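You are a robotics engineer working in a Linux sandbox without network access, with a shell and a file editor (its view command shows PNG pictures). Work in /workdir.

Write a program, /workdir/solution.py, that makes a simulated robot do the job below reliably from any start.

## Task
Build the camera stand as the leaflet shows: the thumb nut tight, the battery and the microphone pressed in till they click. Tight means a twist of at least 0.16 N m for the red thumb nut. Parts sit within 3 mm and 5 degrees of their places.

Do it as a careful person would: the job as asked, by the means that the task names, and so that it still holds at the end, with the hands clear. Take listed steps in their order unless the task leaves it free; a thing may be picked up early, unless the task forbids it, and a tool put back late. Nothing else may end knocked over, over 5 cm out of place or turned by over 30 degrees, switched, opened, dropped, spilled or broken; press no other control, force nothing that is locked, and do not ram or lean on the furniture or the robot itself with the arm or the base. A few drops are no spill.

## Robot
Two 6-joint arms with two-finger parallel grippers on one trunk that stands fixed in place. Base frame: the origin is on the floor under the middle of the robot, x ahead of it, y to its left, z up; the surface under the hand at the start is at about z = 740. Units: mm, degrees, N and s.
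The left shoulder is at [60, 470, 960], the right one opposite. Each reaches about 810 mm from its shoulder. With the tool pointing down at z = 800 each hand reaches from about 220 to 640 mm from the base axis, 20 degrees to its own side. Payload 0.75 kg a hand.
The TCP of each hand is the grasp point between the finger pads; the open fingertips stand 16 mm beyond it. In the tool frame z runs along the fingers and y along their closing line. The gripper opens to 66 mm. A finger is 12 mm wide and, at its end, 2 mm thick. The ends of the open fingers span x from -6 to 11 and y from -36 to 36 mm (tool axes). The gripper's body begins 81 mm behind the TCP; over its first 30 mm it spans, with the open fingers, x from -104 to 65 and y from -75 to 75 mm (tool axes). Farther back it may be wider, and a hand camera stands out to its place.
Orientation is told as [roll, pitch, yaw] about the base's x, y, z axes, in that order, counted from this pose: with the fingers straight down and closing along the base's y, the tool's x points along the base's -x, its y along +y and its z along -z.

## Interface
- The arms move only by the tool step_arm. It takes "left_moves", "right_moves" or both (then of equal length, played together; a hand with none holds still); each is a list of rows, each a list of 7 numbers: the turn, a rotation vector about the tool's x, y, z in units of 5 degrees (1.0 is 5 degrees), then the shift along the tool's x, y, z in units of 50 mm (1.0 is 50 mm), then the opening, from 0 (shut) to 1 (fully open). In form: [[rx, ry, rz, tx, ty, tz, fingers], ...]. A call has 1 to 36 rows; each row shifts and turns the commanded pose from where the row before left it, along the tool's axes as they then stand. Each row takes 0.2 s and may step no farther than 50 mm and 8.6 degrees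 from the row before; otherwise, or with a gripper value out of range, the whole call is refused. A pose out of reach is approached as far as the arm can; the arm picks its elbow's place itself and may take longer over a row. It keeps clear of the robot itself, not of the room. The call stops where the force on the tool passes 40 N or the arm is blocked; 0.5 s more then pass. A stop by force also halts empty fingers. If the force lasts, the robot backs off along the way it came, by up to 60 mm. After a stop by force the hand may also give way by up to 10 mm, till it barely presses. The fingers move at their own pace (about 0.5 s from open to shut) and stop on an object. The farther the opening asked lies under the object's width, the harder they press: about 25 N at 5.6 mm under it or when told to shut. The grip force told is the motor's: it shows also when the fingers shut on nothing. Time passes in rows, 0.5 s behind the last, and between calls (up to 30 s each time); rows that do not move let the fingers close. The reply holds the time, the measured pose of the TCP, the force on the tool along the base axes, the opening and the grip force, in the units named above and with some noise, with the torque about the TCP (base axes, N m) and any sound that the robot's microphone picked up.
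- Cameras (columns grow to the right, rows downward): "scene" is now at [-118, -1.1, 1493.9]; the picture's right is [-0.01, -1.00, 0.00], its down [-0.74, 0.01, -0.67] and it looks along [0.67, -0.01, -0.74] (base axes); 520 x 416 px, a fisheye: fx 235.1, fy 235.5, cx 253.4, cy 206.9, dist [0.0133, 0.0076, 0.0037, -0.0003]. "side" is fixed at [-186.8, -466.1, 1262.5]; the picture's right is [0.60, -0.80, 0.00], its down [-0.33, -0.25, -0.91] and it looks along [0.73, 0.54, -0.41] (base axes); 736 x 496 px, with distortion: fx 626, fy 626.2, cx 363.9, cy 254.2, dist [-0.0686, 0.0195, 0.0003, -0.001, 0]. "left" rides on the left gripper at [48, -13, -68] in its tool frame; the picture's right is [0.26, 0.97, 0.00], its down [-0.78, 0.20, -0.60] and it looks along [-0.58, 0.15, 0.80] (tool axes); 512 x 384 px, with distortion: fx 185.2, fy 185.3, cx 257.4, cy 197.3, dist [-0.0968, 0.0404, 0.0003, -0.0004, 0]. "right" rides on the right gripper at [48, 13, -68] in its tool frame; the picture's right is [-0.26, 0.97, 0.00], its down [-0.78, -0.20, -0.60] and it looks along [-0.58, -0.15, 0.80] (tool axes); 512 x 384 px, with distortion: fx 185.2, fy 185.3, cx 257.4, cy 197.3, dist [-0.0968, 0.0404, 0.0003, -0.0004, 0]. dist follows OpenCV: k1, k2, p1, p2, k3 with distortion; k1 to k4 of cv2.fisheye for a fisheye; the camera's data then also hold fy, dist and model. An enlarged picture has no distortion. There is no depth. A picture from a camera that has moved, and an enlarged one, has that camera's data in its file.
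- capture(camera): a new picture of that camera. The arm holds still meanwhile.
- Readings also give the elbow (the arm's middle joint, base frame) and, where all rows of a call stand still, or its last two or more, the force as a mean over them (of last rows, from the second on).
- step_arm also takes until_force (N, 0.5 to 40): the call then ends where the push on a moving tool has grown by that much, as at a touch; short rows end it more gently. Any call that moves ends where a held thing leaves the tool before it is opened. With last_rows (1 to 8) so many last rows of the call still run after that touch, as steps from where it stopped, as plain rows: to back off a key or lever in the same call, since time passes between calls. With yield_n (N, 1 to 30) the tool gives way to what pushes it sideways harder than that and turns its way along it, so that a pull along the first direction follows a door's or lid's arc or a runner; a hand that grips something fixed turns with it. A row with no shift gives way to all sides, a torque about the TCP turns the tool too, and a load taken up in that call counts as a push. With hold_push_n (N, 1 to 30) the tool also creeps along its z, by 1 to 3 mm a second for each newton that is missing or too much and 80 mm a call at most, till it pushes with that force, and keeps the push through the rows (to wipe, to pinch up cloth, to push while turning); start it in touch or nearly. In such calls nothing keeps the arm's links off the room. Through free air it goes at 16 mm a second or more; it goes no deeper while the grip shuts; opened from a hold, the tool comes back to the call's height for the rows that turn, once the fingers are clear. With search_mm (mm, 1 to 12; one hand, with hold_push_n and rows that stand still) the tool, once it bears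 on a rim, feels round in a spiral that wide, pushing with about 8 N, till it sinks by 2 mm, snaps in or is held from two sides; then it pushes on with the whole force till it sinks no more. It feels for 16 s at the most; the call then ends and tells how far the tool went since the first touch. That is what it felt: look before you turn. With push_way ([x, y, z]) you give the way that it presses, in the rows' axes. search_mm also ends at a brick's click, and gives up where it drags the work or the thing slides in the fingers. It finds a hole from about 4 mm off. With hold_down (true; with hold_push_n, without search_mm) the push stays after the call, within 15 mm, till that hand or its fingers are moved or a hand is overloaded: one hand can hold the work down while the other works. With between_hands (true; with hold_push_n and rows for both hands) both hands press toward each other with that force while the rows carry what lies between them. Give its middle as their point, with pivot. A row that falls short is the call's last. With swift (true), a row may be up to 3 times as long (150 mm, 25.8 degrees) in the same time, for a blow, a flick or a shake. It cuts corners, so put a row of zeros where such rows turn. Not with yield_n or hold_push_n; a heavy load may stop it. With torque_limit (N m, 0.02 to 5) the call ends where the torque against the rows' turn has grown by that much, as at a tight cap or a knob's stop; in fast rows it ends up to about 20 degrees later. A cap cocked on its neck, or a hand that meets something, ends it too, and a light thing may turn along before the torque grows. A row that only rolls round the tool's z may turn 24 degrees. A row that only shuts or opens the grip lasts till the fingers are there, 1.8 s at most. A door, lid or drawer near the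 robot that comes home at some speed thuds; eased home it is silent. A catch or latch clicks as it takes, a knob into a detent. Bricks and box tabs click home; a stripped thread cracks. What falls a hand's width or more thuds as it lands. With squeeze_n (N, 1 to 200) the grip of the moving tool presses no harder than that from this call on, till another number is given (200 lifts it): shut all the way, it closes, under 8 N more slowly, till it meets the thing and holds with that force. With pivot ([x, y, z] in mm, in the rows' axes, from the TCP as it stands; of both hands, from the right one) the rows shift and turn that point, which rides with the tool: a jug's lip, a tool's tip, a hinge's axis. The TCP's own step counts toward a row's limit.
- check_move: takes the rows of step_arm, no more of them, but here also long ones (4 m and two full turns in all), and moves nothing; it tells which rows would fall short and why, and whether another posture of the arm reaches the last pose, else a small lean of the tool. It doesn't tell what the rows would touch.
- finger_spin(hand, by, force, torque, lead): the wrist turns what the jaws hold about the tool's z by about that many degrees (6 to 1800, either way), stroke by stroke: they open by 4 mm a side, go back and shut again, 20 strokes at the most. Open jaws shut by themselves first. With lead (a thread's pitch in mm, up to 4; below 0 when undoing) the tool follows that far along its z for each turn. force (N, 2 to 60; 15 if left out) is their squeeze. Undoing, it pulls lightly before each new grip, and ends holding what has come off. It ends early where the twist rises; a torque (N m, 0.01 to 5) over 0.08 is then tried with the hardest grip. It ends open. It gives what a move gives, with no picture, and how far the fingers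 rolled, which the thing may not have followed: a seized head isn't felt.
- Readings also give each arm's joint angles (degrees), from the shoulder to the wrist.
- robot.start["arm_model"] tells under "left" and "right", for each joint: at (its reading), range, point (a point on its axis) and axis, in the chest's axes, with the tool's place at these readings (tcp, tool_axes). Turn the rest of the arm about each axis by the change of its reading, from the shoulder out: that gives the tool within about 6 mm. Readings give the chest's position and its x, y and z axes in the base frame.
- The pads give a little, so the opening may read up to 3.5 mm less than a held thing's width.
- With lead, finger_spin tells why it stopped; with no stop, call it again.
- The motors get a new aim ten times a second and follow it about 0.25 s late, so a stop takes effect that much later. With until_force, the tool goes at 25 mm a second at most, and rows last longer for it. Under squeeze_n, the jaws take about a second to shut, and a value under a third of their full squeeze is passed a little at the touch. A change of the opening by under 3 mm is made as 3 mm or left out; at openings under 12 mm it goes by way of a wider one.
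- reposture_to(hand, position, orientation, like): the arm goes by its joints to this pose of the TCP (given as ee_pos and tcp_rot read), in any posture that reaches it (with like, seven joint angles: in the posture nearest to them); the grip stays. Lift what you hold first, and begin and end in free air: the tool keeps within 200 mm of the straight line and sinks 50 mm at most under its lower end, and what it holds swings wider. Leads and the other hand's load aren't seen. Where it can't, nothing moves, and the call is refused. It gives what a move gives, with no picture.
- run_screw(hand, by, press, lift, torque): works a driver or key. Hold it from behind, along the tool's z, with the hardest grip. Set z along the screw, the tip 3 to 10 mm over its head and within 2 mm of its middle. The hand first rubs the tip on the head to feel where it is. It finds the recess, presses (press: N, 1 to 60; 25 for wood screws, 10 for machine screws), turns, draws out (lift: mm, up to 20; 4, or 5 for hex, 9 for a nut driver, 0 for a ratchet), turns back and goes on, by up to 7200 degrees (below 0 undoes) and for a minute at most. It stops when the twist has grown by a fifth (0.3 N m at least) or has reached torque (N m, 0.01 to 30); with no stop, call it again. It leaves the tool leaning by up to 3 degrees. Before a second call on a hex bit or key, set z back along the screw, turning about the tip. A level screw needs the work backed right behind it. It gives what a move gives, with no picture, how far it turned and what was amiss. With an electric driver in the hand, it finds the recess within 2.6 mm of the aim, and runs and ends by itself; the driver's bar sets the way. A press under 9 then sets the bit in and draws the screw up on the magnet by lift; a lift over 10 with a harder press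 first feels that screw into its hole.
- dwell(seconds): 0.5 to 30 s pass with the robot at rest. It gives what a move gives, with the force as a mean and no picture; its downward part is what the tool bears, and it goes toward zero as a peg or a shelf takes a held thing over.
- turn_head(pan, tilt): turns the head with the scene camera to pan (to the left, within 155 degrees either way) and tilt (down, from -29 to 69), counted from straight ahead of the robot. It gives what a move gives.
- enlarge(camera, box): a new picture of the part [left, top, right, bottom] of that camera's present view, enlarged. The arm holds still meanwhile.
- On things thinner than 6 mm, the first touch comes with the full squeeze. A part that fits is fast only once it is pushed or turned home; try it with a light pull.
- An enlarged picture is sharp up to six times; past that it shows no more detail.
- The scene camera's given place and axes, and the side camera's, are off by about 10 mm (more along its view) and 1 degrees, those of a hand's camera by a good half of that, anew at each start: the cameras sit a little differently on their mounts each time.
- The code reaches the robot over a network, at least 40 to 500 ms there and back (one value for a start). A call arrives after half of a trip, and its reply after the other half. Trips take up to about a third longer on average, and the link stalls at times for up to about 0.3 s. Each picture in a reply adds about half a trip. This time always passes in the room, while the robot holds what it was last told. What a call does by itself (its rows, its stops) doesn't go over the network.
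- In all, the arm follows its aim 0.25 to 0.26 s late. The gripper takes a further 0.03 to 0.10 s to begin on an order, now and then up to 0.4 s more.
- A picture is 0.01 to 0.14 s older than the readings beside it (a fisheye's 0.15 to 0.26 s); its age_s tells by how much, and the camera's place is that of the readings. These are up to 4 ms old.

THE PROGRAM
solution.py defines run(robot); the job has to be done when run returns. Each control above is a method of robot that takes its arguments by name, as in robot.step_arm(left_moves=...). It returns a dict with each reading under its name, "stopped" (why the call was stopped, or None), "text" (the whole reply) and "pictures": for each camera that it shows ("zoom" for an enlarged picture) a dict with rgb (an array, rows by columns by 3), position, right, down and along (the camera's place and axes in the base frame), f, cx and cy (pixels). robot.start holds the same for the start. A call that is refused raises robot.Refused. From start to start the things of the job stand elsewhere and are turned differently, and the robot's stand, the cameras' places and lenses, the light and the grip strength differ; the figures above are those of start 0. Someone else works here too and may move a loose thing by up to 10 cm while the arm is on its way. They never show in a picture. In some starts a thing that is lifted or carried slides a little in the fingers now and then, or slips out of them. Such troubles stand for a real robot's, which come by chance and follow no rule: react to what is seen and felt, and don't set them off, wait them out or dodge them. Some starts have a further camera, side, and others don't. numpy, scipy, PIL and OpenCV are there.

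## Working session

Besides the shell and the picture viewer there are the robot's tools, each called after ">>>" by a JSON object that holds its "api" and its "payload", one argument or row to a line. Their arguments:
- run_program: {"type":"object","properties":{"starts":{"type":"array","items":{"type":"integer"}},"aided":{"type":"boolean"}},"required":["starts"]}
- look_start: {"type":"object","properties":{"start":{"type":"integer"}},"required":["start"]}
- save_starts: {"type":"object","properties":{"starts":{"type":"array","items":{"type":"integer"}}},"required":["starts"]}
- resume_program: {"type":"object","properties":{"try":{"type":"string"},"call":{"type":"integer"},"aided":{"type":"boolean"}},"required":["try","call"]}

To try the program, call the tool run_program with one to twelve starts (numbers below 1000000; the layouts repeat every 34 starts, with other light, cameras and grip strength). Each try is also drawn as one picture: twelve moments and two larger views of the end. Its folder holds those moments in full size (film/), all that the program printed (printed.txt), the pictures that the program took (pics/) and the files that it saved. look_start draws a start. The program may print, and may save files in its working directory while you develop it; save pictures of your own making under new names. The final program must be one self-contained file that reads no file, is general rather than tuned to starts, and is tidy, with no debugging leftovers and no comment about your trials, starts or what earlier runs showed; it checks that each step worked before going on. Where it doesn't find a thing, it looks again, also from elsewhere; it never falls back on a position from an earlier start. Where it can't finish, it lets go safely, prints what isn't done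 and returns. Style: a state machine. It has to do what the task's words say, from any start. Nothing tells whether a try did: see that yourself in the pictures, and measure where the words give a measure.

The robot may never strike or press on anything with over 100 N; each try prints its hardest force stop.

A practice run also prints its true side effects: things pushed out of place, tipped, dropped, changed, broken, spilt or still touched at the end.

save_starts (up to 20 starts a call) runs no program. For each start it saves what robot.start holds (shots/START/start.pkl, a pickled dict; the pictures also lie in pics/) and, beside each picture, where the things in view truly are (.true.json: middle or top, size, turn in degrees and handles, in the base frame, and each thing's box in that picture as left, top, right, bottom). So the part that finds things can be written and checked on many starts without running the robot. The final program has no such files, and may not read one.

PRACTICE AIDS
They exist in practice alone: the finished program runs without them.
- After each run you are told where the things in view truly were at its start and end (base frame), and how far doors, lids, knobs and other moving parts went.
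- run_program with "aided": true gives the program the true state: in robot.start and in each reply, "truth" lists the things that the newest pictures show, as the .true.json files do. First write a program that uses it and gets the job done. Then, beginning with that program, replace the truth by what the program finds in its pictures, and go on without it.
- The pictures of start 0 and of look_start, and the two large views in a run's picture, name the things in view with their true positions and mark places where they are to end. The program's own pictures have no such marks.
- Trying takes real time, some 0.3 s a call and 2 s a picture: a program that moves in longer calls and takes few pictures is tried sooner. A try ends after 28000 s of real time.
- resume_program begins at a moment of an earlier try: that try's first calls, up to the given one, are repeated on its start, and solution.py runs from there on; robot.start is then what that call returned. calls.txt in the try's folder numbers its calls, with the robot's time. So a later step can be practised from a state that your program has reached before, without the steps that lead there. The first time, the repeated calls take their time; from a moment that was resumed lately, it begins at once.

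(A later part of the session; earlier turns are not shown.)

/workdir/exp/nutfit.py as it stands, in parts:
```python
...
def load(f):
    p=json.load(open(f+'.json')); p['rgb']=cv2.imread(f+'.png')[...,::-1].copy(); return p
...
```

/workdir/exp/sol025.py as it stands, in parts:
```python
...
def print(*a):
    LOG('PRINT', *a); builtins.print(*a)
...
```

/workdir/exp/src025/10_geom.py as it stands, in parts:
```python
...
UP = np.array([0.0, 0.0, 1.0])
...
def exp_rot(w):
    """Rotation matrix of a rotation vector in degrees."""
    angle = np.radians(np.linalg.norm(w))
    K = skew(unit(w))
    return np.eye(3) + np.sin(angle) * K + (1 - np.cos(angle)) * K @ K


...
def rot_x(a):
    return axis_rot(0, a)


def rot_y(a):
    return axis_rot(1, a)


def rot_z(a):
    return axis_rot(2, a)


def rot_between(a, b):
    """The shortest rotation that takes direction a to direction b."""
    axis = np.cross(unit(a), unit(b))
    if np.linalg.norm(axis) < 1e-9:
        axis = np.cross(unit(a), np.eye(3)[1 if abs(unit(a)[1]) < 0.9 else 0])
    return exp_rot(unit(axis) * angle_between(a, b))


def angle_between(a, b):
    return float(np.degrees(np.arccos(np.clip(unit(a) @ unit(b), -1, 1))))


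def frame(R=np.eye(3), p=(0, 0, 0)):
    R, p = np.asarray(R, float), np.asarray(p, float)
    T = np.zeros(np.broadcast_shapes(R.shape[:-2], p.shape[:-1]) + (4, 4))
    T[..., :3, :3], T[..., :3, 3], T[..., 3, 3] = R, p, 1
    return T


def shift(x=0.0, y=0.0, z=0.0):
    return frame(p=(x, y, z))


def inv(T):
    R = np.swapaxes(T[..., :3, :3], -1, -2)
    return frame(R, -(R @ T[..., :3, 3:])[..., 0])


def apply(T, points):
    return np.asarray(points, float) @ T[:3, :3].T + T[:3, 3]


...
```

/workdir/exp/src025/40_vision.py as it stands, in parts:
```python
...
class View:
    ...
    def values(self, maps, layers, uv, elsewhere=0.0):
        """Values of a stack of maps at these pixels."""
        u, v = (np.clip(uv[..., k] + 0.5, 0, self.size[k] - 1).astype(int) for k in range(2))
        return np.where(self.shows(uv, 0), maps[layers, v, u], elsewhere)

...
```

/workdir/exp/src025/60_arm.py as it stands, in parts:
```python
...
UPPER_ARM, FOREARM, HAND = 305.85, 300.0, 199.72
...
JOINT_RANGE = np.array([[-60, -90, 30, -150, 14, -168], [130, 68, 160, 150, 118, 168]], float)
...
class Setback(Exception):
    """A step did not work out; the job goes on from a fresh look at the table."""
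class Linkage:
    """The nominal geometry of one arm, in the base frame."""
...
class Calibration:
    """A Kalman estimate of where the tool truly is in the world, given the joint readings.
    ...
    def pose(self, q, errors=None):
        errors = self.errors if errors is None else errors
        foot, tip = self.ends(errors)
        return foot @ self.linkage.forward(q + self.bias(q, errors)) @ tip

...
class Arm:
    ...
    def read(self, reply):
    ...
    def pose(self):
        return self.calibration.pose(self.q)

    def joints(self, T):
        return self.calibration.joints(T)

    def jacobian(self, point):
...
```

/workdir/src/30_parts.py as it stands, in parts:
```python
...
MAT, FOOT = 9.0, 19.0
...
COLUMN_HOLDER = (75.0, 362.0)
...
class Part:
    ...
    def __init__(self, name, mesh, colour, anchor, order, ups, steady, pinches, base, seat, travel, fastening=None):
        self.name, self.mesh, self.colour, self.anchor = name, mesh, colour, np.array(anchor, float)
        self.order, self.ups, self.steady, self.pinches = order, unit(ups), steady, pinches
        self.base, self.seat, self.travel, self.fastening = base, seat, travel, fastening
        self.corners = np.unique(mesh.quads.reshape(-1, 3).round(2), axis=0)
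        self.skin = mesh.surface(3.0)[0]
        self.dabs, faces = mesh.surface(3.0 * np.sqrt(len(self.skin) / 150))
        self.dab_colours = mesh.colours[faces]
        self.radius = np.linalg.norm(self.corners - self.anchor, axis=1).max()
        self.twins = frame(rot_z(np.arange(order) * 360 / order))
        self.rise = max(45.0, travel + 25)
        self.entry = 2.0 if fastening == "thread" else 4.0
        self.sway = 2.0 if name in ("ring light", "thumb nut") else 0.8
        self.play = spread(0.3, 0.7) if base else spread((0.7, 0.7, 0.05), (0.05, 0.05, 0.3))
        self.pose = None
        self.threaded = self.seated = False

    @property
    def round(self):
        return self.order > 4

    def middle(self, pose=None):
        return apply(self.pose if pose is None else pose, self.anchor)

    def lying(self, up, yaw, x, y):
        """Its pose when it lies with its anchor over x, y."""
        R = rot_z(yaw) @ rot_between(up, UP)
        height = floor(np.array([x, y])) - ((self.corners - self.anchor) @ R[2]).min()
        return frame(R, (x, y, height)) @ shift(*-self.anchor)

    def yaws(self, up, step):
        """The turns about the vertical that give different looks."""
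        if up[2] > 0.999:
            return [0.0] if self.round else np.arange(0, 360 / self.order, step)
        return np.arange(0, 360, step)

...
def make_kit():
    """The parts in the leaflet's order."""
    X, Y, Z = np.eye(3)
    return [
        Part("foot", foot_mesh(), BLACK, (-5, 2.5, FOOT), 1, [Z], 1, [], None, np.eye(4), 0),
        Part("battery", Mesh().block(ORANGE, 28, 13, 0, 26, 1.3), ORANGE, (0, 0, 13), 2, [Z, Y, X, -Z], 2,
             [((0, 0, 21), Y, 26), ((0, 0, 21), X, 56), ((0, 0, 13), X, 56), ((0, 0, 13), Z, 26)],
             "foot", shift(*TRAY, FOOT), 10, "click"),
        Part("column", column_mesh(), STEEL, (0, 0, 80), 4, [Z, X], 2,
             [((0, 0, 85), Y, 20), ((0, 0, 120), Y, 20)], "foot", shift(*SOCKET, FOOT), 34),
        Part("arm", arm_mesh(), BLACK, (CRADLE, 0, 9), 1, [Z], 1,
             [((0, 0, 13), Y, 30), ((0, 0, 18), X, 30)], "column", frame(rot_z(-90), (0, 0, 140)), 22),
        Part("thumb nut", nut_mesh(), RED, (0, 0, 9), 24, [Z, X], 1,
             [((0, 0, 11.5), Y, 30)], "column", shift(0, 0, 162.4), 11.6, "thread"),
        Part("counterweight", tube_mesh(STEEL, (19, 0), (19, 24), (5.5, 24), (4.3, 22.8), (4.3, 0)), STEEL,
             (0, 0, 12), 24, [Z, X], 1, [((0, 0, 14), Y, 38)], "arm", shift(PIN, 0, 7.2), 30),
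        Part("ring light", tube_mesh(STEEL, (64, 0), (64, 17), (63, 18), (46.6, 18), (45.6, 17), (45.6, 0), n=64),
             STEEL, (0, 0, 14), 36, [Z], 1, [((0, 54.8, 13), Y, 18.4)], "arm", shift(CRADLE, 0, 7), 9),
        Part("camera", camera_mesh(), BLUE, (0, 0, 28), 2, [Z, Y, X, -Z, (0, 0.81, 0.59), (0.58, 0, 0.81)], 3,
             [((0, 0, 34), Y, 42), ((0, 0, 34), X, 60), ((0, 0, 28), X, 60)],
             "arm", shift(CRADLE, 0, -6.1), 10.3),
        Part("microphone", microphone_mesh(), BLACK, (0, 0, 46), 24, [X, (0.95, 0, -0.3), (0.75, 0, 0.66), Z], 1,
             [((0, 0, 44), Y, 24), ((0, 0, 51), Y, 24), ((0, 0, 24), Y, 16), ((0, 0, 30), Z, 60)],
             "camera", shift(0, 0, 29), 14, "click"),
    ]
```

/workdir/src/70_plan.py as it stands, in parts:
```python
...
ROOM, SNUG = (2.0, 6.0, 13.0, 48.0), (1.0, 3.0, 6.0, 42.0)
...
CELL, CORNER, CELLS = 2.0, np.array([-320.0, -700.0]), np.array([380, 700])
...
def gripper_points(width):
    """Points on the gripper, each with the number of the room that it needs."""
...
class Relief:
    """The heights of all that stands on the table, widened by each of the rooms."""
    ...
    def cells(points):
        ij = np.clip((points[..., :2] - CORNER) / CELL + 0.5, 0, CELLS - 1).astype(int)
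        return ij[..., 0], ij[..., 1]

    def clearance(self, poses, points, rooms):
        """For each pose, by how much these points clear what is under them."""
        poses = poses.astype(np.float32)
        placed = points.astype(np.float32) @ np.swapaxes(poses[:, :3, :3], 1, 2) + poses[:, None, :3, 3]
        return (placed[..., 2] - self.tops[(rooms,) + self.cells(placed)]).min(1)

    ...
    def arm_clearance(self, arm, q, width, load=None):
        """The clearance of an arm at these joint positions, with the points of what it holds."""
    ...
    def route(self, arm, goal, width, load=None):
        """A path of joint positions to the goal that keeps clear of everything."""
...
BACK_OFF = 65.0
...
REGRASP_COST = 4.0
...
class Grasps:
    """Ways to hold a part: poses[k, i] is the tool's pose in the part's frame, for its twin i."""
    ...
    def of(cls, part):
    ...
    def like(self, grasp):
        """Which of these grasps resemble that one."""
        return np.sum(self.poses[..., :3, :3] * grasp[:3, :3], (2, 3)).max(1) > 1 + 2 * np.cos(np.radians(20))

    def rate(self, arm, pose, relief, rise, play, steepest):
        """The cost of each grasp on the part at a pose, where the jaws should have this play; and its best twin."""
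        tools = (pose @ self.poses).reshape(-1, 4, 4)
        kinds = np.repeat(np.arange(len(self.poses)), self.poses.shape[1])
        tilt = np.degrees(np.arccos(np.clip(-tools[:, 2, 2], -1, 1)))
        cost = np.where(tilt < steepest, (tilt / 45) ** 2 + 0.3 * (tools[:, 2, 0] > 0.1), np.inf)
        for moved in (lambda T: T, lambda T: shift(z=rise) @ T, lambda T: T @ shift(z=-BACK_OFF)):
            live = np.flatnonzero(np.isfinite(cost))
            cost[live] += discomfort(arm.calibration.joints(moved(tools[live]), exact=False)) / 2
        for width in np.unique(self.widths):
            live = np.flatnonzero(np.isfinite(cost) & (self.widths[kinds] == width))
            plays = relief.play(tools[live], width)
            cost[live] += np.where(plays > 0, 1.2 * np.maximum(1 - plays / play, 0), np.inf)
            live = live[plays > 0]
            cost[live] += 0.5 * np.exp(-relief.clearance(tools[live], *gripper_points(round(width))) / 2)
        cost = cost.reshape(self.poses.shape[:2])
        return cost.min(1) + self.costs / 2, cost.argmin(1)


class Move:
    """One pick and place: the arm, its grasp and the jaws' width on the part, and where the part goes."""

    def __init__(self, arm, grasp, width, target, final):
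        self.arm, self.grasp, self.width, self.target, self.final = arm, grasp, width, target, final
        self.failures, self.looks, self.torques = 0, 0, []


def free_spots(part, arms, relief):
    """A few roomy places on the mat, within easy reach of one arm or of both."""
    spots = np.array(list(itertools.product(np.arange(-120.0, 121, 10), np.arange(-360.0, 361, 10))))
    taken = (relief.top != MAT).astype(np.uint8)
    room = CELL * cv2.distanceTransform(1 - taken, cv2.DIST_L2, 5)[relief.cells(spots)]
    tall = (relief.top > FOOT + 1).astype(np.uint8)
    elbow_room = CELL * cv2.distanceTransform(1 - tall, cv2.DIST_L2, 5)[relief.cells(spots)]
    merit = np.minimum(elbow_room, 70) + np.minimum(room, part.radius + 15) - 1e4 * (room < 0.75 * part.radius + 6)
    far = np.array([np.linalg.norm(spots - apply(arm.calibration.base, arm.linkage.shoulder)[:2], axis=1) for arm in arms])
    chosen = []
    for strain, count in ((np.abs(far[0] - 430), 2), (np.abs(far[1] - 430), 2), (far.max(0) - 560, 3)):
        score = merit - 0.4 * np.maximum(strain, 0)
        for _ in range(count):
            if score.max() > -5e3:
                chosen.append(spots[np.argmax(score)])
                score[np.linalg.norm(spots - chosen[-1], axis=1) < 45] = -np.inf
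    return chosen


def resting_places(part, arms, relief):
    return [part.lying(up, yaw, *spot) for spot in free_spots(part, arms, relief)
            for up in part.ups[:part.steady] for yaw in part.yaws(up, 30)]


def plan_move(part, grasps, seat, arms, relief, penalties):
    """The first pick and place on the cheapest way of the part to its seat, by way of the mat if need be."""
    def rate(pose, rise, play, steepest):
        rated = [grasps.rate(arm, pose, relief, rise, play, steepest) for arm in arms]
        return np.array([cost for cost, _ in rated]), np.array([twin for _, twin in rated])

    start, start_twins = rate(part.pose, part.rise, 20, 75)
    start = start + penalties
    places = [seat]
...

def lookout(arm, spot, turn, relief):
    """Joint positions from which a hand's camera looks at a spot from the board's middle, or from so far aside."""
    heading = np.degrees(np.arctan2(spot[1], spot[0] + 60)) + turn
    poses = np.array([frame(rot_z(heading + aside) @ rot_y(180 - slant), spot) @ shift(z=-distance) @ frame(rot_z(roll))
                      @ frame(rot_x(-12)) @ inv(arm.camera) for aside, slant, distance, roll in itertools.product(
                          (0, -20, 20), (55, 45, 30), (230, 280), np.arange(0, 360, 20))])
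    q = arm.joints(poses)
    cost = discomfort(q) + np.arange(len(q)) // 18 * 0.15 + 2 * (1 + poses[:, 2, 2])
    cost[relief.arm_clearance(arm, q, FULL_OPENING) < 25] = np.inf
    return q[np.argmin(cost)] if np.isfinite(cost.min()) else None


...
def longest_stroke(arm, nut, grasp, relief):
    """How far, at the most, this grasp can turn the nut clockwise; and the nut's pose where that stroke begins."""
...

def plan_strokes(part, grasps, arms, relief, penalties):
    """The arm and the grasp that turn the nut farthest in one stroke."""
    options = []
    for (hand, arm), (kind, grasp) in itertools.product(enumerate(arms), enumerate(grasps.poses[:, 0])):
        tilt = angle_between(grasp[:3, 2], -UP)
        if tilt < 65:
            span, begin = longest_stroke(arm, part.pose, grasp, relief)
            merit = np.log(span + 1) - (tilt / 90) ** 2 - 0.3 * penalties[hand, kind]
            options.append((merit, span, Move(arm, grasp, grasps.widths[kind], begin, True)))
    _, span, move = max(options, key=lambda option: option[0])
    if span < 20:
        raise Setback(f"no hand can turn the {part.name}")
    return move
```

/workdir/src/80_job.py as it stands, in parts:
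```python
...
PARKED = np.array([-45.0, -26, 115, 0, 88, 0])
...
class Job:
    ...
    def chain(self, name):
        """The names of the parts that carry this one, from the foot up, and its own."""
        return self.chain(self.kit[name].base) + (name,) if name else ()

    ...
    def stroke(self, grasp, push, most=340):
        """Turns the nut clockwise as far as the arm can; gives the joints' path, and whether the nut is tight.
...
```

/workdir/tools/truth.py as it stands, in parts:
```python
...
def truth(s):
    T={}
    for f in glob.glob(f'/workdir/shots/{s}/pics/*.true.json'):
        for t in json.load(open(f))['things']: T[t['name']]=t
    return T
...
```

```bash
cd /workdir && python3 - <<'E'
p='/workdir/src/70_plan.py'; s=open(p).read()
s=s.replace('''            live = live[plays > 0]
            cost[live] += 0.5 * np.exp(-relief.clearance(tools[live], *gripper_points(round(width))) / 2)
''','''            live = live[plays > 0]
            clear = relief.arm_clearance(arm, arm.joints(tools[live]), width)
            cost[live] += np.where(clear < 0, np.inf, 0.5 * np.exp(-np.abs(clear) / 2))
''')
a=s.index("class Move:"); b=s.index("def lookout(")
s=s[:a]+'''class Move:
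    """One pick and place: the arm, its grasp and the jaws' width on the part, and where the part goes."""

    def __init__(self, part, arm, grasp, width, target, final, room, cost=0.0):
        self.part, self.arm, self.grasp, self.width = part, arm, grasp, width
        self.target, self.final, self.room, self.cost = target, final, room, cost
        self.failures, self.looks, self.torques = 0, 0, []


def free_spots(part, arms, relief):
    """A few roomy places on the mat, within easy reach of one arm or of both."""
    def distance(taken):
        return CELL * cv2.distanceTransform(1 - taken.astype(np.uint8), cv2.DIST_L2, 5)[relief.cells(spots)]

    spots = np.array(list(itertools.product(np.arange(-120.0, 121, 10), np.arange(-360.0, 361, 10))))
    room, elbow_room = distance(relief.top != MAT), distance(relief.top > FOOT + 1)
    merit = np.minimum(elbow_room, 70) + np.minimum(room, part.sprawl + 15) - 1e4 * (room < 0.75 * part.sprawl + 6)
    far = np.array([np.linalg.norm(spots - arm.shoulder[:2], axis=1) for arm in arms])
    chosen = []
    for strain, count in ((np.abs(far[0] - 430), 2), (np.abs(far[1] - 430), 2), (far.max(0) - 560, 3)):
        score = merit - 0.4 * np.maximum(strain, 0)
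        for _ in range(count):
            if score.max() > -5e3:
                chosen.append(spots[np.argmax(score)])
                score[np.linalg.norm(spots - chosen[-1], axis=1) < 45] = -np.inf
    return chosen


def resting_places(part, spots):
    return [part.lying(up, yaw, *spot) for spot in spots for up in part.ups[:part.steady] for yaw in part.yaws(up, 30)]


def without(things, part):
    return {other: pose for other, pose in things.items() if other is not part}


class Planner:
    """Chooses the picks and places. It is given things: the poses of the parts, by part."""

    def __init__(self, parts, arms):
        self.parts, self.arms = parts, arms
        self.grasps = {part: Grasps.of(part) for part in parts}
        self.penalties = {part: np.zeros((2, len(self.grasps[part].poses))) for part in parts}

    def blame(self, move):
        """Makes a grasp that has failed, and those like it, dearer."""
        self.penalties[move.part][self.arms.index(move.arm)] += 0.7 * self.grasps[move.part].like(move.grasp)

    def rate(self, part, pose, relief, rise=40, play=20, steepest=60):
        """The costs and the best twins, by arm and grasp."""
        return np.array([self.grasps[part].rate(arm, pose, relief, rise, play, steepest) for arm in self.arms])

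    def when_due(self, part, things):
        """The other things as they will be at a part's turn."""
        return {**without(things, part), **{other: other.place() for other in self.parts[:self.parts.index(part)]}}

    def way(self, part, things, room=ROOM, aside=None):
        """The first move of a part's cheapest way to its seat, by way of the mat if need be.

        With aside, a list of spots, the part goes to one of them, to be taken from there at its turn."""
        relief = Relief(without(things, part), room)
        later = relief if aside is None else Relief(self.when_due(part, things), room)
        start, start_twins = self.rate(part, things[part], relief, part.rise, steepest=75).swapaxes(0, 1)
        start = start + self.penalties[part] + 3 * (room == SNUG)
        places, rated = [part.place()], [self.rate(part, part.place(), later, part.travel + 25, 9, 100)]
        if np.isfinite(start.min()) and (aside or (start + rated[0][:, 0]).min() > start.min() + REGRASP_COST):
            places += resting_places(part, aside or free_spots(part, self.arms, relief))
            rated += [self.rate(part, pose, later) for pose in places[1:]]
        costs = np.array(rated)[:, :, 0]
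        to_go = np.r_[0, np.full(len(places) - 1, np.inf)]
        for _ in range(3):
            to_go[1:] = (costs[1:] + (costs + to_go[:, None, None]).min(0)).min((1, 2)) + REGRASP_COST
        if aside is not None:
            to_go[0], rated = np.inf, rated[:1] + [self.rate(part, pose, relief) for pose in places[1:]]
        total = start + np.array(rated)[:, :, 0] + to_go[:, None, None]
        place, hand, kind = np.unravel_index(np.argmin(total), total.shape)
        grasps = self.grasps[part]
        grasp, there = grasps.poses[kind, [int(start_twins[hand, kind]), int(rated[place][hand, 1, kind])]]
        return Move(part, self.arms[hand], grasp, grasps.widths[kind], places[place] @ there @ inv(grasp),
                    bool(place == 0), room, total.min())

    def rescue(self, part, things):
        """The move that brings a part into the open, if the stand is going to shut it in."""
        now, later = (self.rate(part, things[part], Relief(others), part.rise, steepest=75)[:, 0].min()
                      for others in (without(things, part), self.when_due(part, things)))
        if later > now + REGRASP_COST / 2:
            move = self.way(part, things, aside=free_spots(part, self.arms, Relief(things)))
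            if move.cost < later + REGRASP_COST + 3 and self.penalties[part].max() < 2:
                return move
        return None

    def clearing(self, blocker, due, things):
        """The move that takes a part out of the way of the one that is due."""
        gain = self.way(due, without(things, blocker)).cost
        spots = [spot for spot in free_spots(blocker, self.arms, Relief(things)) if gain < 2 * REGRASP_COST
                 and self.way(due, {**things, blocker: blocker.lying(UP, 0, *spot)}).cost < gain + 1]
        move = self.way(blocker, things, aside=spots)
        move.cost += gain - 2
        return move

    def next_move(self, due, things):
        waiting = [part for part in things if self.parts.index(part) > self.parts.index(due)]
        for part in waiting:
            if move := self.rescue(part, things):
                return move
        moves = [self.way(due, things)]
        if moves[0].cost > 2 * REGRASP_COST:
            moves.append(self.way(due, things, SNUG))
            moves += [self.clearing(part, due, things) for part in waiting
                      if min(np.linalg.norm(part.middle() - spot) for spot in (due.middle(), due.place()[:3, 3])) < 200]
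        move = min(moves, key=lambda move: move.cost)
        if not np.isfinite(move.cost):
            raise Setback(f"no hand can bring the {due.name} to its place")
        return move

    def laying(self, move, grasp, things):
        """The easiest way to put a held part down on the mat."""
        part, arm, relief = move.part, move.arm, Relief(things, move.room)
        grasps = Grasps([part.twins @ grasp], [move.width], [0])
        places = resting_places(part, free_spots(part, [arm, arm], relief))
        rated = [grasps.rate(arm, place, relief, 40, 20, 85) for place in places]
        if not any(np.isfinite(cost[0]) for cost, _ in rated):
            raise Setback(f"there is no room to put the {part.name} down")
        best = np.argmin([cost[0] for cost, _ in rated])
        return Move(part, arm, grasp, move.width, places[best] @ part.twins[rated[best][1][0]], False, move.room)

    def strokes(self, nut, things):
        """The arm and the grasp that turn the nut farthest in one stroke."""
        relief, grasps, options = Relief(without(things, nut)), self.grasps[nut], []
        for (hand, arm), (kind, grasp) in itertools.product(enumerate(self.arms), enumerate(grasps.poses[:, 0])):
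            tilt = angle_between(grasp[:3, 2], -UP)
            if tilt < 65 and not grasps.costs[kind]:
                span, begin = longest_stroke(arm, nut.pose, grasp, relief)
                cost = (tilt / 90) ** 2 + 0.3 * self.penalties[nut][hand, kind] - np.log(span + 1)
                options += [Move(nut, arm, grasp, grasps.widths[kind], begin, True, ROOM, cost)] * int(span >= 20)
        if not options:
            raise Setback(f"no hand can turn the {nut.name}")
        return min(options, key=lambda move: move.cost)


'''+s[b:s.index("def plan_strokes(")].rstrip()+"\n\n\n"
open(p,'w').write(s)

p='/workdir/src/30_parts.py'; s=open(p).read()
s=s.replace("[((0, 54.8, 13), Y, 18.4)], \"arm\"","[((0, 54.8, 13), Y, 18.4), ((0, 54.8, 16), Y, 18.4)],\n             \"arm\"")
s=s.replace('''        self.twins = frame(''','''        self.sprawl = np.linalg.norm((self.corners - self.anchor) @ rot_between(self.ups[0], UP)[:2].T, axis=1).max()
        self.twins = frame(''')
s=s.replace('''    def middle(self, pose=None):''','''    def chain(self):
        """The parts that carry this one in the stand, from the foot up, and itself."""
        return (self.base.chain() if self.base else ()) + (self,)

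    def place(self):
        """Its pose in the finished stand."""
        return self.base.place() @ self.seat if self.base else self.pose

    def middle(self, pose=None):''')
s=s.replace('''    X, Y, Z = np.eye(3)
    return [''','''    X, Y, Z = np.eye(3)
    parts = [''').replace('''14, "click"),
    ]
''','''14, "click"),
    ]
    kit = {part.name: part for part in parts}
    for part in parts:
        part.base = kit.get(part.base)
    return kit
''').replace('"""The parts in the leaflet\'s order."""','"""The parts by their names, in the leaflet\'s order."""')
open(p,'w').write(s)

p='/workdir/src/60_arm.py'; s=open(p).read()
s=s.replace('''    def joints(self, T):
        return self.calibration.joints(T)
''','''    @property
    def shoulder(self):
        return apply(self.calibration.base, self.linkage.shoulder)

    def joints(self, T):
        return self.calibration.joints(T)
''')
open(p,'w').write(s)
E
cat > exp/tplan.py <<'E'
exec(open('/workdir/tools/dev.py').read())
NAME={'battery':'orange battery','arm':'black arm','thumb nut':'red thumb nut','counterweight':'steel counterweight','ring light':'ring light','camera':'blue camera','microphone':'microphone'}
class A(Arm):
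    def __init__(s,side,base): s.side=side; s.name='LR'[side>0]; s.linkage=Linkage(side); s.calibration=Calibration(s.linkage); s.calibration.base=base; s.q=PARKED.copy()
kit=make_kit(); PL=Planner(list(kit.values()),None)
def layout(s,rng):
    TR=truth(s); B=np.array(TR['project board']['centre'])*[1,1,0]+[0,0,740]
    f=f'exp/poses/{s}.pkl'; R=pickle.load(open(f,'rb')) if os.path.exists(f) else {}
    for p in kit.values(): p.seated=False
    kit['foot'].pose=np.eye(4); kit['foot'].seated=True; kit['column'].pose=shift(*COLUMN_HOLDER,MAT)
    for n,tn in NAME.items():
        p=kit[n]; t=TR[tn]; c=np.array(t['centre'])-B
        if n in R and abs(angle_between(R[n][:3,2],UP)-t['tilt'])<15: p.pose=R[n]; continue
        Rm=rot_z(t['yaw']+90*(n=='battery'))
        if n=='microphone': Rm=rot_z(rng.uniform(0,360))@rot_y(t['tilt'])
        elif t['tilt']>60: Rm=Rm@rot_x(90)
        elif t['tilt']:
            out=np.array([np.sign(c[0]),0,0]) if abs(abs(c[0])-150)<abs(abs(c[1])-395) else np.array([0,np.sign(c[1]),0]); Rm=exp_rot(t['tilt']*np.cross(UP,out))@Rm
        p.pose=frame(Rm,c)@shift(*-(p.corners.min(0)+p.corners.max(0))/2)
    PL.arms=[A(k,inv(shift(*B))) for k in(-1,1)]
things=lambda *but:{p:p.pose for p in kit.values() if p not in but}
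def simulate(s):
    out=[]; t0=time.time()
    for step in range(24):
        due=next((p for p in kit.values() if not p.seated),None)
        if due is None: break
        try: m=PL.next_move(due,things())
        except Setback as e:
            out.append(f'{due.name[:3]}:FAIL'); due.pose=due.place(); due.seated=True; continue
        p=m.part; a,b=p.pose@m.grasp,m.target@m.grasp; qa,qb=m.arm.joints(a),m.arm.joints(b); note=''; k=0
        try:
            m.arm.q=PARKED.copy(); k=1; Relief(things(),m.room).route(m.arm,m.arm.joints(a@shift(z=-BACK_OFF)),min(m.width+20,66))
            m.arm.q=m.arm.joints(shift(z=p.rise)@a); k=2; Relief(things(p),m.room).route(m.arm,m.arm.joints(shift(z=p.travel+25 if m.final else 40)@b),m.width,apply(inv(m.grasp),p.dabs))
            p.pose=m.target; m.arm.q=m.arm.joints(b@shift(z=-BACK_OFF)); k=3; Relief(things(),m.room).route(m.arm,PARKED,m.width+10)
        except Setback: note='!ROUTE%d'%k
        p.pose=m.target; p.seated=m.final
        tl=lambda T:angle_between(T[:3,2],-UP)
        out.append(f'{p.name[:3].upper() if p is not due else p.name[:3]}{m.arm.name}{tl(a):.0f}{">" if m.final else "~"}{tl(b):.0f}'+(f'w{m.width}' if m.width>50 or m.width==16 else '')+(f'q{max(qa[1],qb[1]):.0f}' if max(qa[1],qb[1])>63 else '')+(f'c{m.cost:.0f}' if m.final and m.cost>4 or m.cost>9 else '')+'s'*(m.room==SNUG)+note)
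    print(s,' '.join(out),'%.0fs'%(time.time()-t0),flush=True)
if __name__=='__main__':
    for s in (map(int,sys.argv[1:]) if len(sys.argv)>1 else range(34)): layout(s,np.random.default_rng(s)); simulate(s)
E
sed -i 's/^PARKED/PARKED/' src/80_job.py; export OMP_NUM_THREADS=1 OPENBLAS_NUM_THREADS=1; time (python3 exp/tplan.py $(seq 0 16) > /tmp/p1.txt 2>&1 & python3 exp/tplan.py $(seq 17 33) > /tmp/p2.txt 2>&1; wait); cat /tmp/p1.txt /tmp/p2.txt
```

```text
0 MICR37~38w16q63c9 batL6>8 colL22>22 armL30>30 thuR37>37q66c9s couR22~22 couL15>15 rinR15>15 camR23>23 micR45>45 26s
1 CAML38~38 batL4>0 colL8>8 armL7>8 thuR1~0 thuL15>15 couR7~8 couL15>15 rinR37>38 camL30>30 micR21>67 22s
2 batL3>0 colL15>15 armL16>15 thuR38>38 couR14~8 couL8>8 rinR7>8 camR31>23w60 micR48~0w60q67c15s micR45>45 13s
3 batL4>0 colL0>0 armL0>0 thuR1~0 thuL0>0 couR2~0 couL0>0 rinR30>30 camL37>52w60c4 micR37>52 10s
4 MICR35~37q64c9 batL3>0 colL15>15 armL14>15 thuR38>38 couR2~0 couL8>8 rinR0>0 camR15>15 micR45>45 18s
5 batL6>8 colL0>0 armL0>0 thuL5>8 couR2~15 couL0>0 rinR34>38 camL14>15w60 micL14>53 8s
6 batL24>22w56 colL38>38 armL37>38 thuL29>30 couR34>52 rinR0>0 camR15>15 micR44>45 8s
7 COLL8~8 batL24>22w56q65 colL22>22 armL30>30 thuR42>45 couR4~8 couL22>22!ROUTE1 rinR15>15 camR45>45 micR25>68w16c6 17s
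8 batL3>0 colL0>0 armL0>0 thuR0~0 thuL0>0 couL26>30 rinR30>30 camL30>30 micR32>60 10s
9 batL23>0 colL8>8 armL7>8 thuL15>15 couR7~8 couL15>15 rinR38>38 camR51>52c5 micR34~30w16q64c11 micR45>45 17s
10 batL4>0 colL8>8 armL8>8 thuL7>8!ROUTE2 couR12~15 couL0>0 rinR15>15 camR22>23 micR47>45 9s
11 batL9>0 colL0>0 armL0>0 thuR38~38q65 thuL0>0!ROUTE2 couR22~22 couL15>15!ROUTE2 rinR30>30 camR45>45w60c5 micR25>75 13s
12 batL16>15 colL0>0 armL0>0 thuR2~0 thuL0>0 couR1~0 couL0>0 rinR30>30 camR45>45 micR46>75w16q67c9 17s
13 batL4>0 colL8>8 armL8>8 thuR47>45 couR0~0 couL15>15 rinR15>15 camR22>23 micR14>98c7 13s
14 batL6>8 colL22>22 armL31>30 thuR45>45 couR7~8 couL15>15 rinR15>15 camR45>45 micR22>68w16c4 9s
15 batL0>0 colL15>15 armL15>15 thuL15>15!ROUTE1 couR0~0 couL22>22 rinR30>30 camR45>45 micR45>45 10s
16 batL18>0 colL15>15 armL15>15 thuL30>30 couR0~0 couL22>22 rinR23>22 camR46>45 micR43>45 9s
17 batL9>8 colL15>15 armL15>15 thuR15~22!ROUTE2 thuL15>15 couL21>22 rinR30>30 camR44>45 micR15~15w16 micR45>45 13s
18 batL6>8 colL22>22 armL44>45 thuR44>45 couR29~30q65 couL15>15 rinR15>15 camR45>45 micR37>45 11s
19 CAMR22~22w60 batL15>15w56c5s colL22>22 armL30>30 thuL22>22 couR38>38 rinR0>0!ROUTE2 camR8>8 micR45>45 25s
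20 batL46>30w56q67c4 colL0>0 armL1>0 thuR2~0 thuL8>8 couL37>38q68 rinR45>45 camL22>23 micR17>82c5 10s
21 CAMR30~30 batL52>52c5 colL22>22 armL30>30 thuR22>22 couR38>38 rinR0>0 camR8>8 micR38>52q64 17s
22 batL29>60w56c4 colL8>8 armL7>8 thuL7>8 couR0~15 couL0>0 rinR15>15 camR21>23 micR44>45 10s
23 COLL0~0 batL38>38w56q63 colL15>15 armL25>22 thuR2~0 thuL22>22 couR0~0 couL22>22 rinR27>30 camR45>45w60 mic:FAIL 16s
24 batL11>8 colL22>22 armL30>30 thuR22>22 couR35>38 rinR0>0 camR45>45w60c4 micR36>52 11s
25 batL0>0 colL0>0 armL8>8 thuR0~0 thuL0>0 couR0~0 couL0>0 rinR30>30 camL15>15 micR0>90q63c5 15s
26 COLL0~0 batL5>0 colL0>0 armL0>0 thuR7~8 thuL0>0 couL3>0 rinR38>38 camR51>52 micR35>52 17s
27 batL2>0 colL0>0 armL1>0 thuR1~0 thuL0>0 couL12>15 rinR30>30 camL13>15 micL29>60c5 15s
28 batL0>0 colL0>0 armL0>0 thuR0~0 thuL0>0 couR0~0 couL0>0 rinR38>38 camL8>8 micR23>68w16 11s
29 batL15>15w56 colL8>8 armL8>8 thuR45>45 couR15~15 couL0>0 rinR15>15 camR23>23 micR37>52 9s
30 batL15>15 colL0>0 armL0>0 thuR0~0 thuL0>0 couL20>15 rinR30>30 camR45>45 micR33>75w16q64c8 13s
31 batL12>8 colL8>8 armL8>8 thuR30>30 couR38>38 rinR0>0 camR8>8 micR15>75w16c5 11s
32 batL8~8c10 batL45>45w56c4 colL8>8 armL8>8 thuL30>30q64 couR10~22 couL0>0 rinR15>15 camR23>23 micR23>68w16c5 20s
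33 batL0>0 colL15>15 armL22>22 thuR30~30 thuL22>22!ROUTE2 couL15>15 rinR45>45 camR30~30q64c10 camL45>45w60 micR37>52 15s
real	3m59.018s
user	7m43.478s
sys	0m3.840s
```

```bash
cd /workdir && cat > exp/twhy.py <<'E'
exec(open('/workdir/exp/tplan.py').read().split("if __name__")[0])
def why(p,pose,relief,rise):
    G=PL.grasps[p]; tools=(pose@G.poses).reshape(-1,4,4); kinds=np.repeat(np.arange(len(G.poses)),G.poses.shape[1]); tilt=np.degrees(np.arccos(np.clip(-tools[:,2,2],-1,1)))
    clear=np.array([min(relief.clearance(T[None]@shift(z=-b),*gripper_points(round(min(o,66))))[0] for o,b in((G.widths[k]+6,0),(G.widths[k],0),(G.widths[k]+6,15),(G.widths[k]+6,40))) if t<80 else -99 for T,k,t in zip(tools,kinds,tilt)])
    for arm in PL.arms:
        Q=[arm.calibration.joints(m,exact=False) for m in(tools,shift(z=rise)@tools,tools@shift(z=-BACK_OFF))]
        viol=np.max([np.maximum(JOINT_RANGE[0]-q,q-JOINT_RANGE[1]).max(1) for q in Q],0)
        far=np.linalg.norm(apply(inv(arm.calibration.base),tools[:,:3,3]-HAND*tools[:,:3,2])-arm.linkage.shoulder,axis=1); viol=viol+np.maximum(far-600,0)
        bad=np.maximum(viol,0)+np.maximum(-clear,0)
        if bad.min()>30: continue
        print('   ',arm.name,'reach',(viol[tilt<80]<0).sum(),'clear',(clear>0).sum(),'both',((viol<0)&(clear>0)).sum(),end=' | ')
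        for i in np.argsort(bad)[:3]: print('t%.0f w%d c%.1f'%(tilt[i],G.widths[kinds[i]],clear[i]),Q[0][i].round(),'v%.0f'%viol[i],end=' ')
        print()
for a in sys.argv[1:]:
    s,n=a.split(':'); s=int(s); layout(s,np.random.default_rng(s)); p=next(p for p in kit.values() if p.name.startswith(n))
    print(s,p.name,p.middle().round(),'axis',p.pose[:3,2].round(1),'x',p.pose[:3,0].round(1)); why(p,p.pose,Relief(things(p)),p.rise); why(p,p.pose,Relief(things(p),SNUG),p.rise)
E
python3 exp/twhy.py 23:mic 2:mic 0:thu
cat > /tmp/t.py <<'E'
exec(open('/workdir/exp/tplan.py').read().split("if __name__")[0])
_r=Relief.route
def route(self,arm,goal,width,load=None):
    try: return _r(self,arm,goal,width,load)
    except Setback:
        path=np.linspace(arm.q,goal,25); print('   ',arm.q.round(),goal.round(),self.arm_clearance(arm,path,width,load).round(), self.arm_clearance(arm,path[[0,-1]],width).round()); raise
Relief.route=route
for s in (7,10,15,17,19): layout(s,np.random.default_rng(s)); simulate(s)
E
python3 /tmp/t.py | grep -v "^[0-9]"
```

```text
23 microphone [103. -33.  21.] axis [-0.4  0.9  0.1] x [ 0.1 -0.1  1. ]
    L reach 72 clear 237 both 0 | t40 w24 c-1.0 [ 35.  66.  45.  17.  31. 133.] v-2 t40 w24 c-1.8 [ 36.  68.  41.  15.  33. 135.] v-0 t46 w24 c-1.6 [ 31.  69.  40.  40.  38. -58.] v1 
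    R reach 0 clear 237 both 0 | t47 w16 c-3.8 [39. 74. 31.  7. 28. 98.] v6 t49 w16 c-4.8 [  37.   74.   32.   26.   28. -101.] v6 t47 w16 c-4.9 [ 39.  74.  31.   6.  28. -81.] v6 
    L reach 72 clear 294 both 3 | t40 w24 c2.6 [ 35.  66.  45.  17.  31. 133.] v-2 t40 w24 c2.6 [ 36.  67.  43.  15.  32. -46.] v-1 t40 w24 c1.8 [ 36.  68.  41.  15.  33. 135.] v-0 
    R reach 0 clear 294 both 0 | t47 w16 c-3.1 [39. 74. 31.  7. 28. 98.] v6 t47 w16 c-3.1 [ 39.  74.  31.   6.  28. -81.] v6 t49 w16 c-3.4 [  37.   74.   32.   26.   28. -101.] v6 
2 microphone [168. -91.  13.] axis [ 0.9 -0.5 -0.2] x [ 0.1 -0.1  1. ]
    R reach 205 clear 81 both 0 | t41 w60 c2.8 [ 27.  69.  40.  39.  48. 127.] v1 t34 w24 c-1.8 [  34.   66.   43.    1.   37. -109.] v-2 t34 w24 c-1.8 [33. 67. 41.  1. 38. 70.] v-1 
    R reach 205 clear 139 both 1 | t48 w60 c0.0 [ 26.  67.  48.  53.  40. -66.] v-1 t34 w24 c-1.1 [  34.   66.   43.    1.   37. -109.] v-2 t34 w24 c-1.1 [33. 67. 41.  1. 38. 70.] v-1 
0 thumb nut [ 180. -196.    8.] axis [0. 0. 1.] x [0.9 0.4 0. ]
    R reach 58 clear 102 both 0 | t38 w30 c-2.8 [ 21.  66.  46.  19.  33. 150.] v-2 t38 w30 c-2.8 [  27.   66.   46.  -21.   34. -147.] v-2 t30 w30 c4.1 [ 21.  72.  29.  11.  50. 158.] v4 
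    R reach 58 clear 169 both 2 | t38 w30 c2.2 [  27.   66.   46.  -21.   34. -147.] v-2 t38 w30 c2.2 [ 21.  66.  46.  19.  33. 150.] v-2 t38 w30 c-1.4 [ 21.  67.  45.  19.  34. 150.] v-1 
    [-45. -26. 115.   0.  88.   0.] [ 47.  42.  73.  20.  50. -54.] [304. 301. 298. 294. 290. 285. 279. 273. 266. 258. 250. 241. 227. 217. 201. 189. 177. 165. 152.  93.  69. -50. -19. -37.  48.] [304.  48.]
    [ 52.  37.  84.   3.  54. -41.] [ 41.  36.  52.   2.  85. -19.] [ 41. -34. -28. -21. -27. -21. -14.  -8.  -1.   7.  -3.  -7.   0.  -8. -18. -27. -24. -17. -10. -10.  -8.  -1.   7.  14.  21.] [46. 39.]
    [-45. -26. 115.   0.  88.   0.] [  52.   51.   56.   15.   78. -112.] [304. 304. 302. 300. 297. 293. 289. 283. 276. 268. 260. 246. 231. 220. 208. 196. 149. 107.  47.  -2.  -6.  -8. -30. -16.  59.] [304.  59.]
    [ 14.  36.  87. -18.  50.  71.] [ 61.  55.  53. -14.  53.  37.] [  41.   41.   41.   32.   32.   32.   32.   33.   15.   15.   15.   15.  -45.  -43.  -69. -107. -132. -127. -133. -128. -131. -131.  -78.  -22.   36.] [47. 41.]
    [ 29.  37.  82.   0.  60. -31.] [ 43.  29.  68.   0.  84. -77.] [ 41.   6.   1. -14.  -8.  -2. -24. -28. -76. -73. -67. -61. -55. -49. -42. -36. -30. -24. -18. -12.  -5.   1.   7.  13.  20.] [49. 50.]
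```

```bash
cd /workdir && grep -E "stroke|take_nut|move" runs/025_start6/log.txt | grep -v "held\|weigh" | cut -c13-220 | sed -n 4,26p; grep -E "stroke" runs/024_start1/log.txt | tail -5 | cut -c1-300; grep -E "^ *[0-9.]+ +[0-9]+ +(press|lower|wiggle)|snap|end " runs/025_start6/log.txt | tail -8 | cut -c1-200
```

```text
  move right w 30 final tilts 36 38 [ 67.  43.  94. -54.  48. 118.] [47. 42. 57. -4. 45.  3.]
    stroke 2160>2120 xyz [-1.3 -0.4  0.4] [-1.2  0.2  0.7] w 28.9 Mz 11 16 at 
== take_nut thumb nut call 162
  move left w 30 final tilts 45 45 [ 56.  50.  44. -41.  65.  73.] [ 56.  50.  44. -41.  65.  73.]
    stroke 2120>2025 xyz [-2.4  0.7  1.6] [0.1 2.6 1.7] w 28.9 Mz 6 14 20 10 at 
    stroke 2025>1930 xyz [-1.5  0.9  0.9] [0.4 2.  1.4] w 28.9 Mz -4 3 16 13 at 
    stroke 1930>1835 xyz [-1.8  2.8 -2.3] [-0.6  3.4 -2.1] w 28.9 Mz 11 10 15 15 at 
    stroke 1835>1740 xyz [-1.5  0.7  0.9] [-0.2  2.9  1.4] w 28.5 Mz 10 13 15 16 at 
    stroke 1740>1645 xyz [-1.7  1.1  0.7] [-0.8  1.8  0.9] w 28.5 Mz 13 8 16 21 at 
    stroke 1645>1550 xyz [-0.6 -0.1  2.4] [0.7 1.8 2.6] w 28.5 Mz 6 2 16 17 at 
    stroke 1550>1455 xyz [-1.1  0.8 -0.5] [-0.2  2.3 -0.2] w 28.5 Mz 10 9 11 16 at 
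    stroke 1455>1360 xyz [-1.4  0.9  0.2] [-0.3  2.7  0.4] w 28.5 Mz -3 13 17 20 at 
    stroke 1360>1265 xyz [-2.5  1.8  1.2] [-0.4  2.9  1.4] w 28.5 Mz 6 15 16 16 at 
    stroke 1265>1170 xyz [-0.6  0.4  2.3] [1.6 1.4 2.9] w 28.5 Mz 13 7 21 17 at 
    stroke 1170>1075 xyz [-0.9  0.4  0.6] [0.4 1.2 1.1] w 28.9 Mz 10 15 15 14 at 
    stroke 1075>980 xyz [-0.6  0.7  0.6] [1.2 0.9 1.2] w 28.9 Mz -4 4 17 15 at 
    stroke 980>885 xyz [-0.6  0.7  2.1] [1.1 1.9 2.1] w 28.5 Mz 12 10 19 19 at 
    stroke 885>790 xyz [-0.5  0.5  2.2] [0.6 1.1 2.4] w 28.5 Mz 13 11 17 15 at 
    stroke 790>695 xyz [-0.1 -0.   0.8] [0.9 1.3 0.9] w 28.5 Mz 10 10 16 18 at 
    stroke 695>600 xyz [-0.5  0.6  1.2] [0.8 1.5 1.6] w 28.5 Mz 11 10 19 20 at 
    stroke 600>505 xyz [-0.5  0.8  0.8] [0.9 1.9 1.1] w 28.5 Mz 12 10 17 15 at 
    stroke 505>410 xyz [-0.2  0.3  1.5] [1.9 0.8 2.2] w 28.5 Mz 7 10 16 17 at 
    stroke 410>315 xyz [-0.7  0.6 -0.6] [ 0.7  1.2 -0.3] w 28.9 Mz 10 10 19 12 at 
1152.0 1092       end [ 1.5 -0.9 -4.4] [ 0.1  0.  -0.1] F [2.3 1.6 5. ] M [ 0.11  0.04 -0.01] w 17.8
1235.3 1165     lower z 11.1 13.8 12.9 8.6 5.0 3.3 1.5 -1.1 -1.3 -1.4 -1.5 | Fz 1 1 0 1 -2 2 3 6 6
1235.3 1165       end [ 1.  -1.1 -1.5] [ 0.3 -0.6 -0.1] F [10.   6.2  6.2] M [0.01 0.36 0.12] w 41.1
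1326.1 1252     lower z 17.5 14.0 12.5 12.2 10.3 10.2 9.6 7.9 3.7 1.4 1.1 0.8 0.2 -0.1 | Fz 1 2 1 2 1 5 6 8 8
1326.1 1252       end [ 3.2 -0.5 -0.1] [ 1.4 -0.1 -0.7] F [-3.4 -3.5  7.9] M [-0.03  0.07 -0.05] w 22.6
1327.3 1257     ! step_arm ['heard: snap']
1329.5 1259     press z -0.6 -2.1 -2.2 | Fz 9 12 14
1329.5 1259       end [ 3.2 -2.1 -2.2] [ 0.9 -0.4 -0.6] F [ 2.6  1.8 13.5] M [0.24 0.27 0.07] w 22.6
```

```bash
cd /workdir && grep -E "stroke" runs/025_start6/log.txt | tail -4 | cut -c13-260; for f in runs/02[34]_start*/log.txt; do echo $f; grep -E "stroke|Mz" $f | tail -3 | cut -c1-420; done; tail -5 runs/024_start1/calls.txt | cut -c1-200; ls runs/025_start6/s | tr '\n' ' '
```

```text
    stroke 315>220 xyz [-0.   1.   0.6] [1.1 2.1 1. ] w 28.9 Mz 2 10 15 20 at 
    stroke 220>125 xyz [-0.5  1.   0.5] [1.8 1.5 1.3] w 28.9 Mz 11 9 14 19 -3 -10 at 
    stroke 125>30 xyz [-1.9  1.8  0.5] [0.6 3.4 1.3] w 28.5 Mz 7 9 8 10 14 17 6 8 17 16 17 13 19 16 5 19 16 19 6 14 19 10 15 -4 at 
    stroke 30>16 xyz [-0.3  1.   2.3] [0.4 2.4 2.7] w 28.5 Mz 14 18 12 4 16 21 21 23 31 18 31 34 at [ 9.6 10.6 11.2 12.4 13.2]
runs/023_start1/log.txt
runs/023_start6/log.txt
runs/024_start1/log.txt
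1305.2 1022   T2625 [7.9 7.6 1.2] lag 1.2 Mz 0.45 Mroll -0.28 w 28.6
1307.2 1025   T2645 [7.  7.7 0.9] lag 0.6 Mz 0.34 Mroll -0.20 w 28.7
1309.0 1027   T2665 [ 7.4 10.1  1.3] lag 1.7 Mz 0.45 Mroll -0.29 w 28.6
673 1467.4 s enlarge
674 1467.8 s enlarge
675 1485.7 s enlarge
676 1486.2 s enlarge
677 1486.6 s enlarge
0036_plan_batt.pkl 0053_fit_batt.pkl 0078_press_batt.pkl 0093_plan_colu.pkl 0108_fit_colu.pkl 0151_plan_arm.pkl 0168_fit_arm.pkl 0200_plan_thum.pkl 0216_fit_thum.pkl 0235_start_thread_thum.pkl 0240_take_nut_thum.pkl 0245_screw_thum.pkl 0286_screw_thum.pkl 0324_screw_thum.pkl 0362_screw_thum.pkl 0399_screw_thum.pkl 0438_screw_thum.pkl 0541_plan_coun.pkl 0557_fit_coun.pkl 0602_plan_ring.pkl 0618_fit_ring.pkl 0645_plan_came.pkl 0659_fit_came.pkl 0695_plan_micr.pkl 0713_fit_micr.pkl 0733_press_micr.pkl 
```

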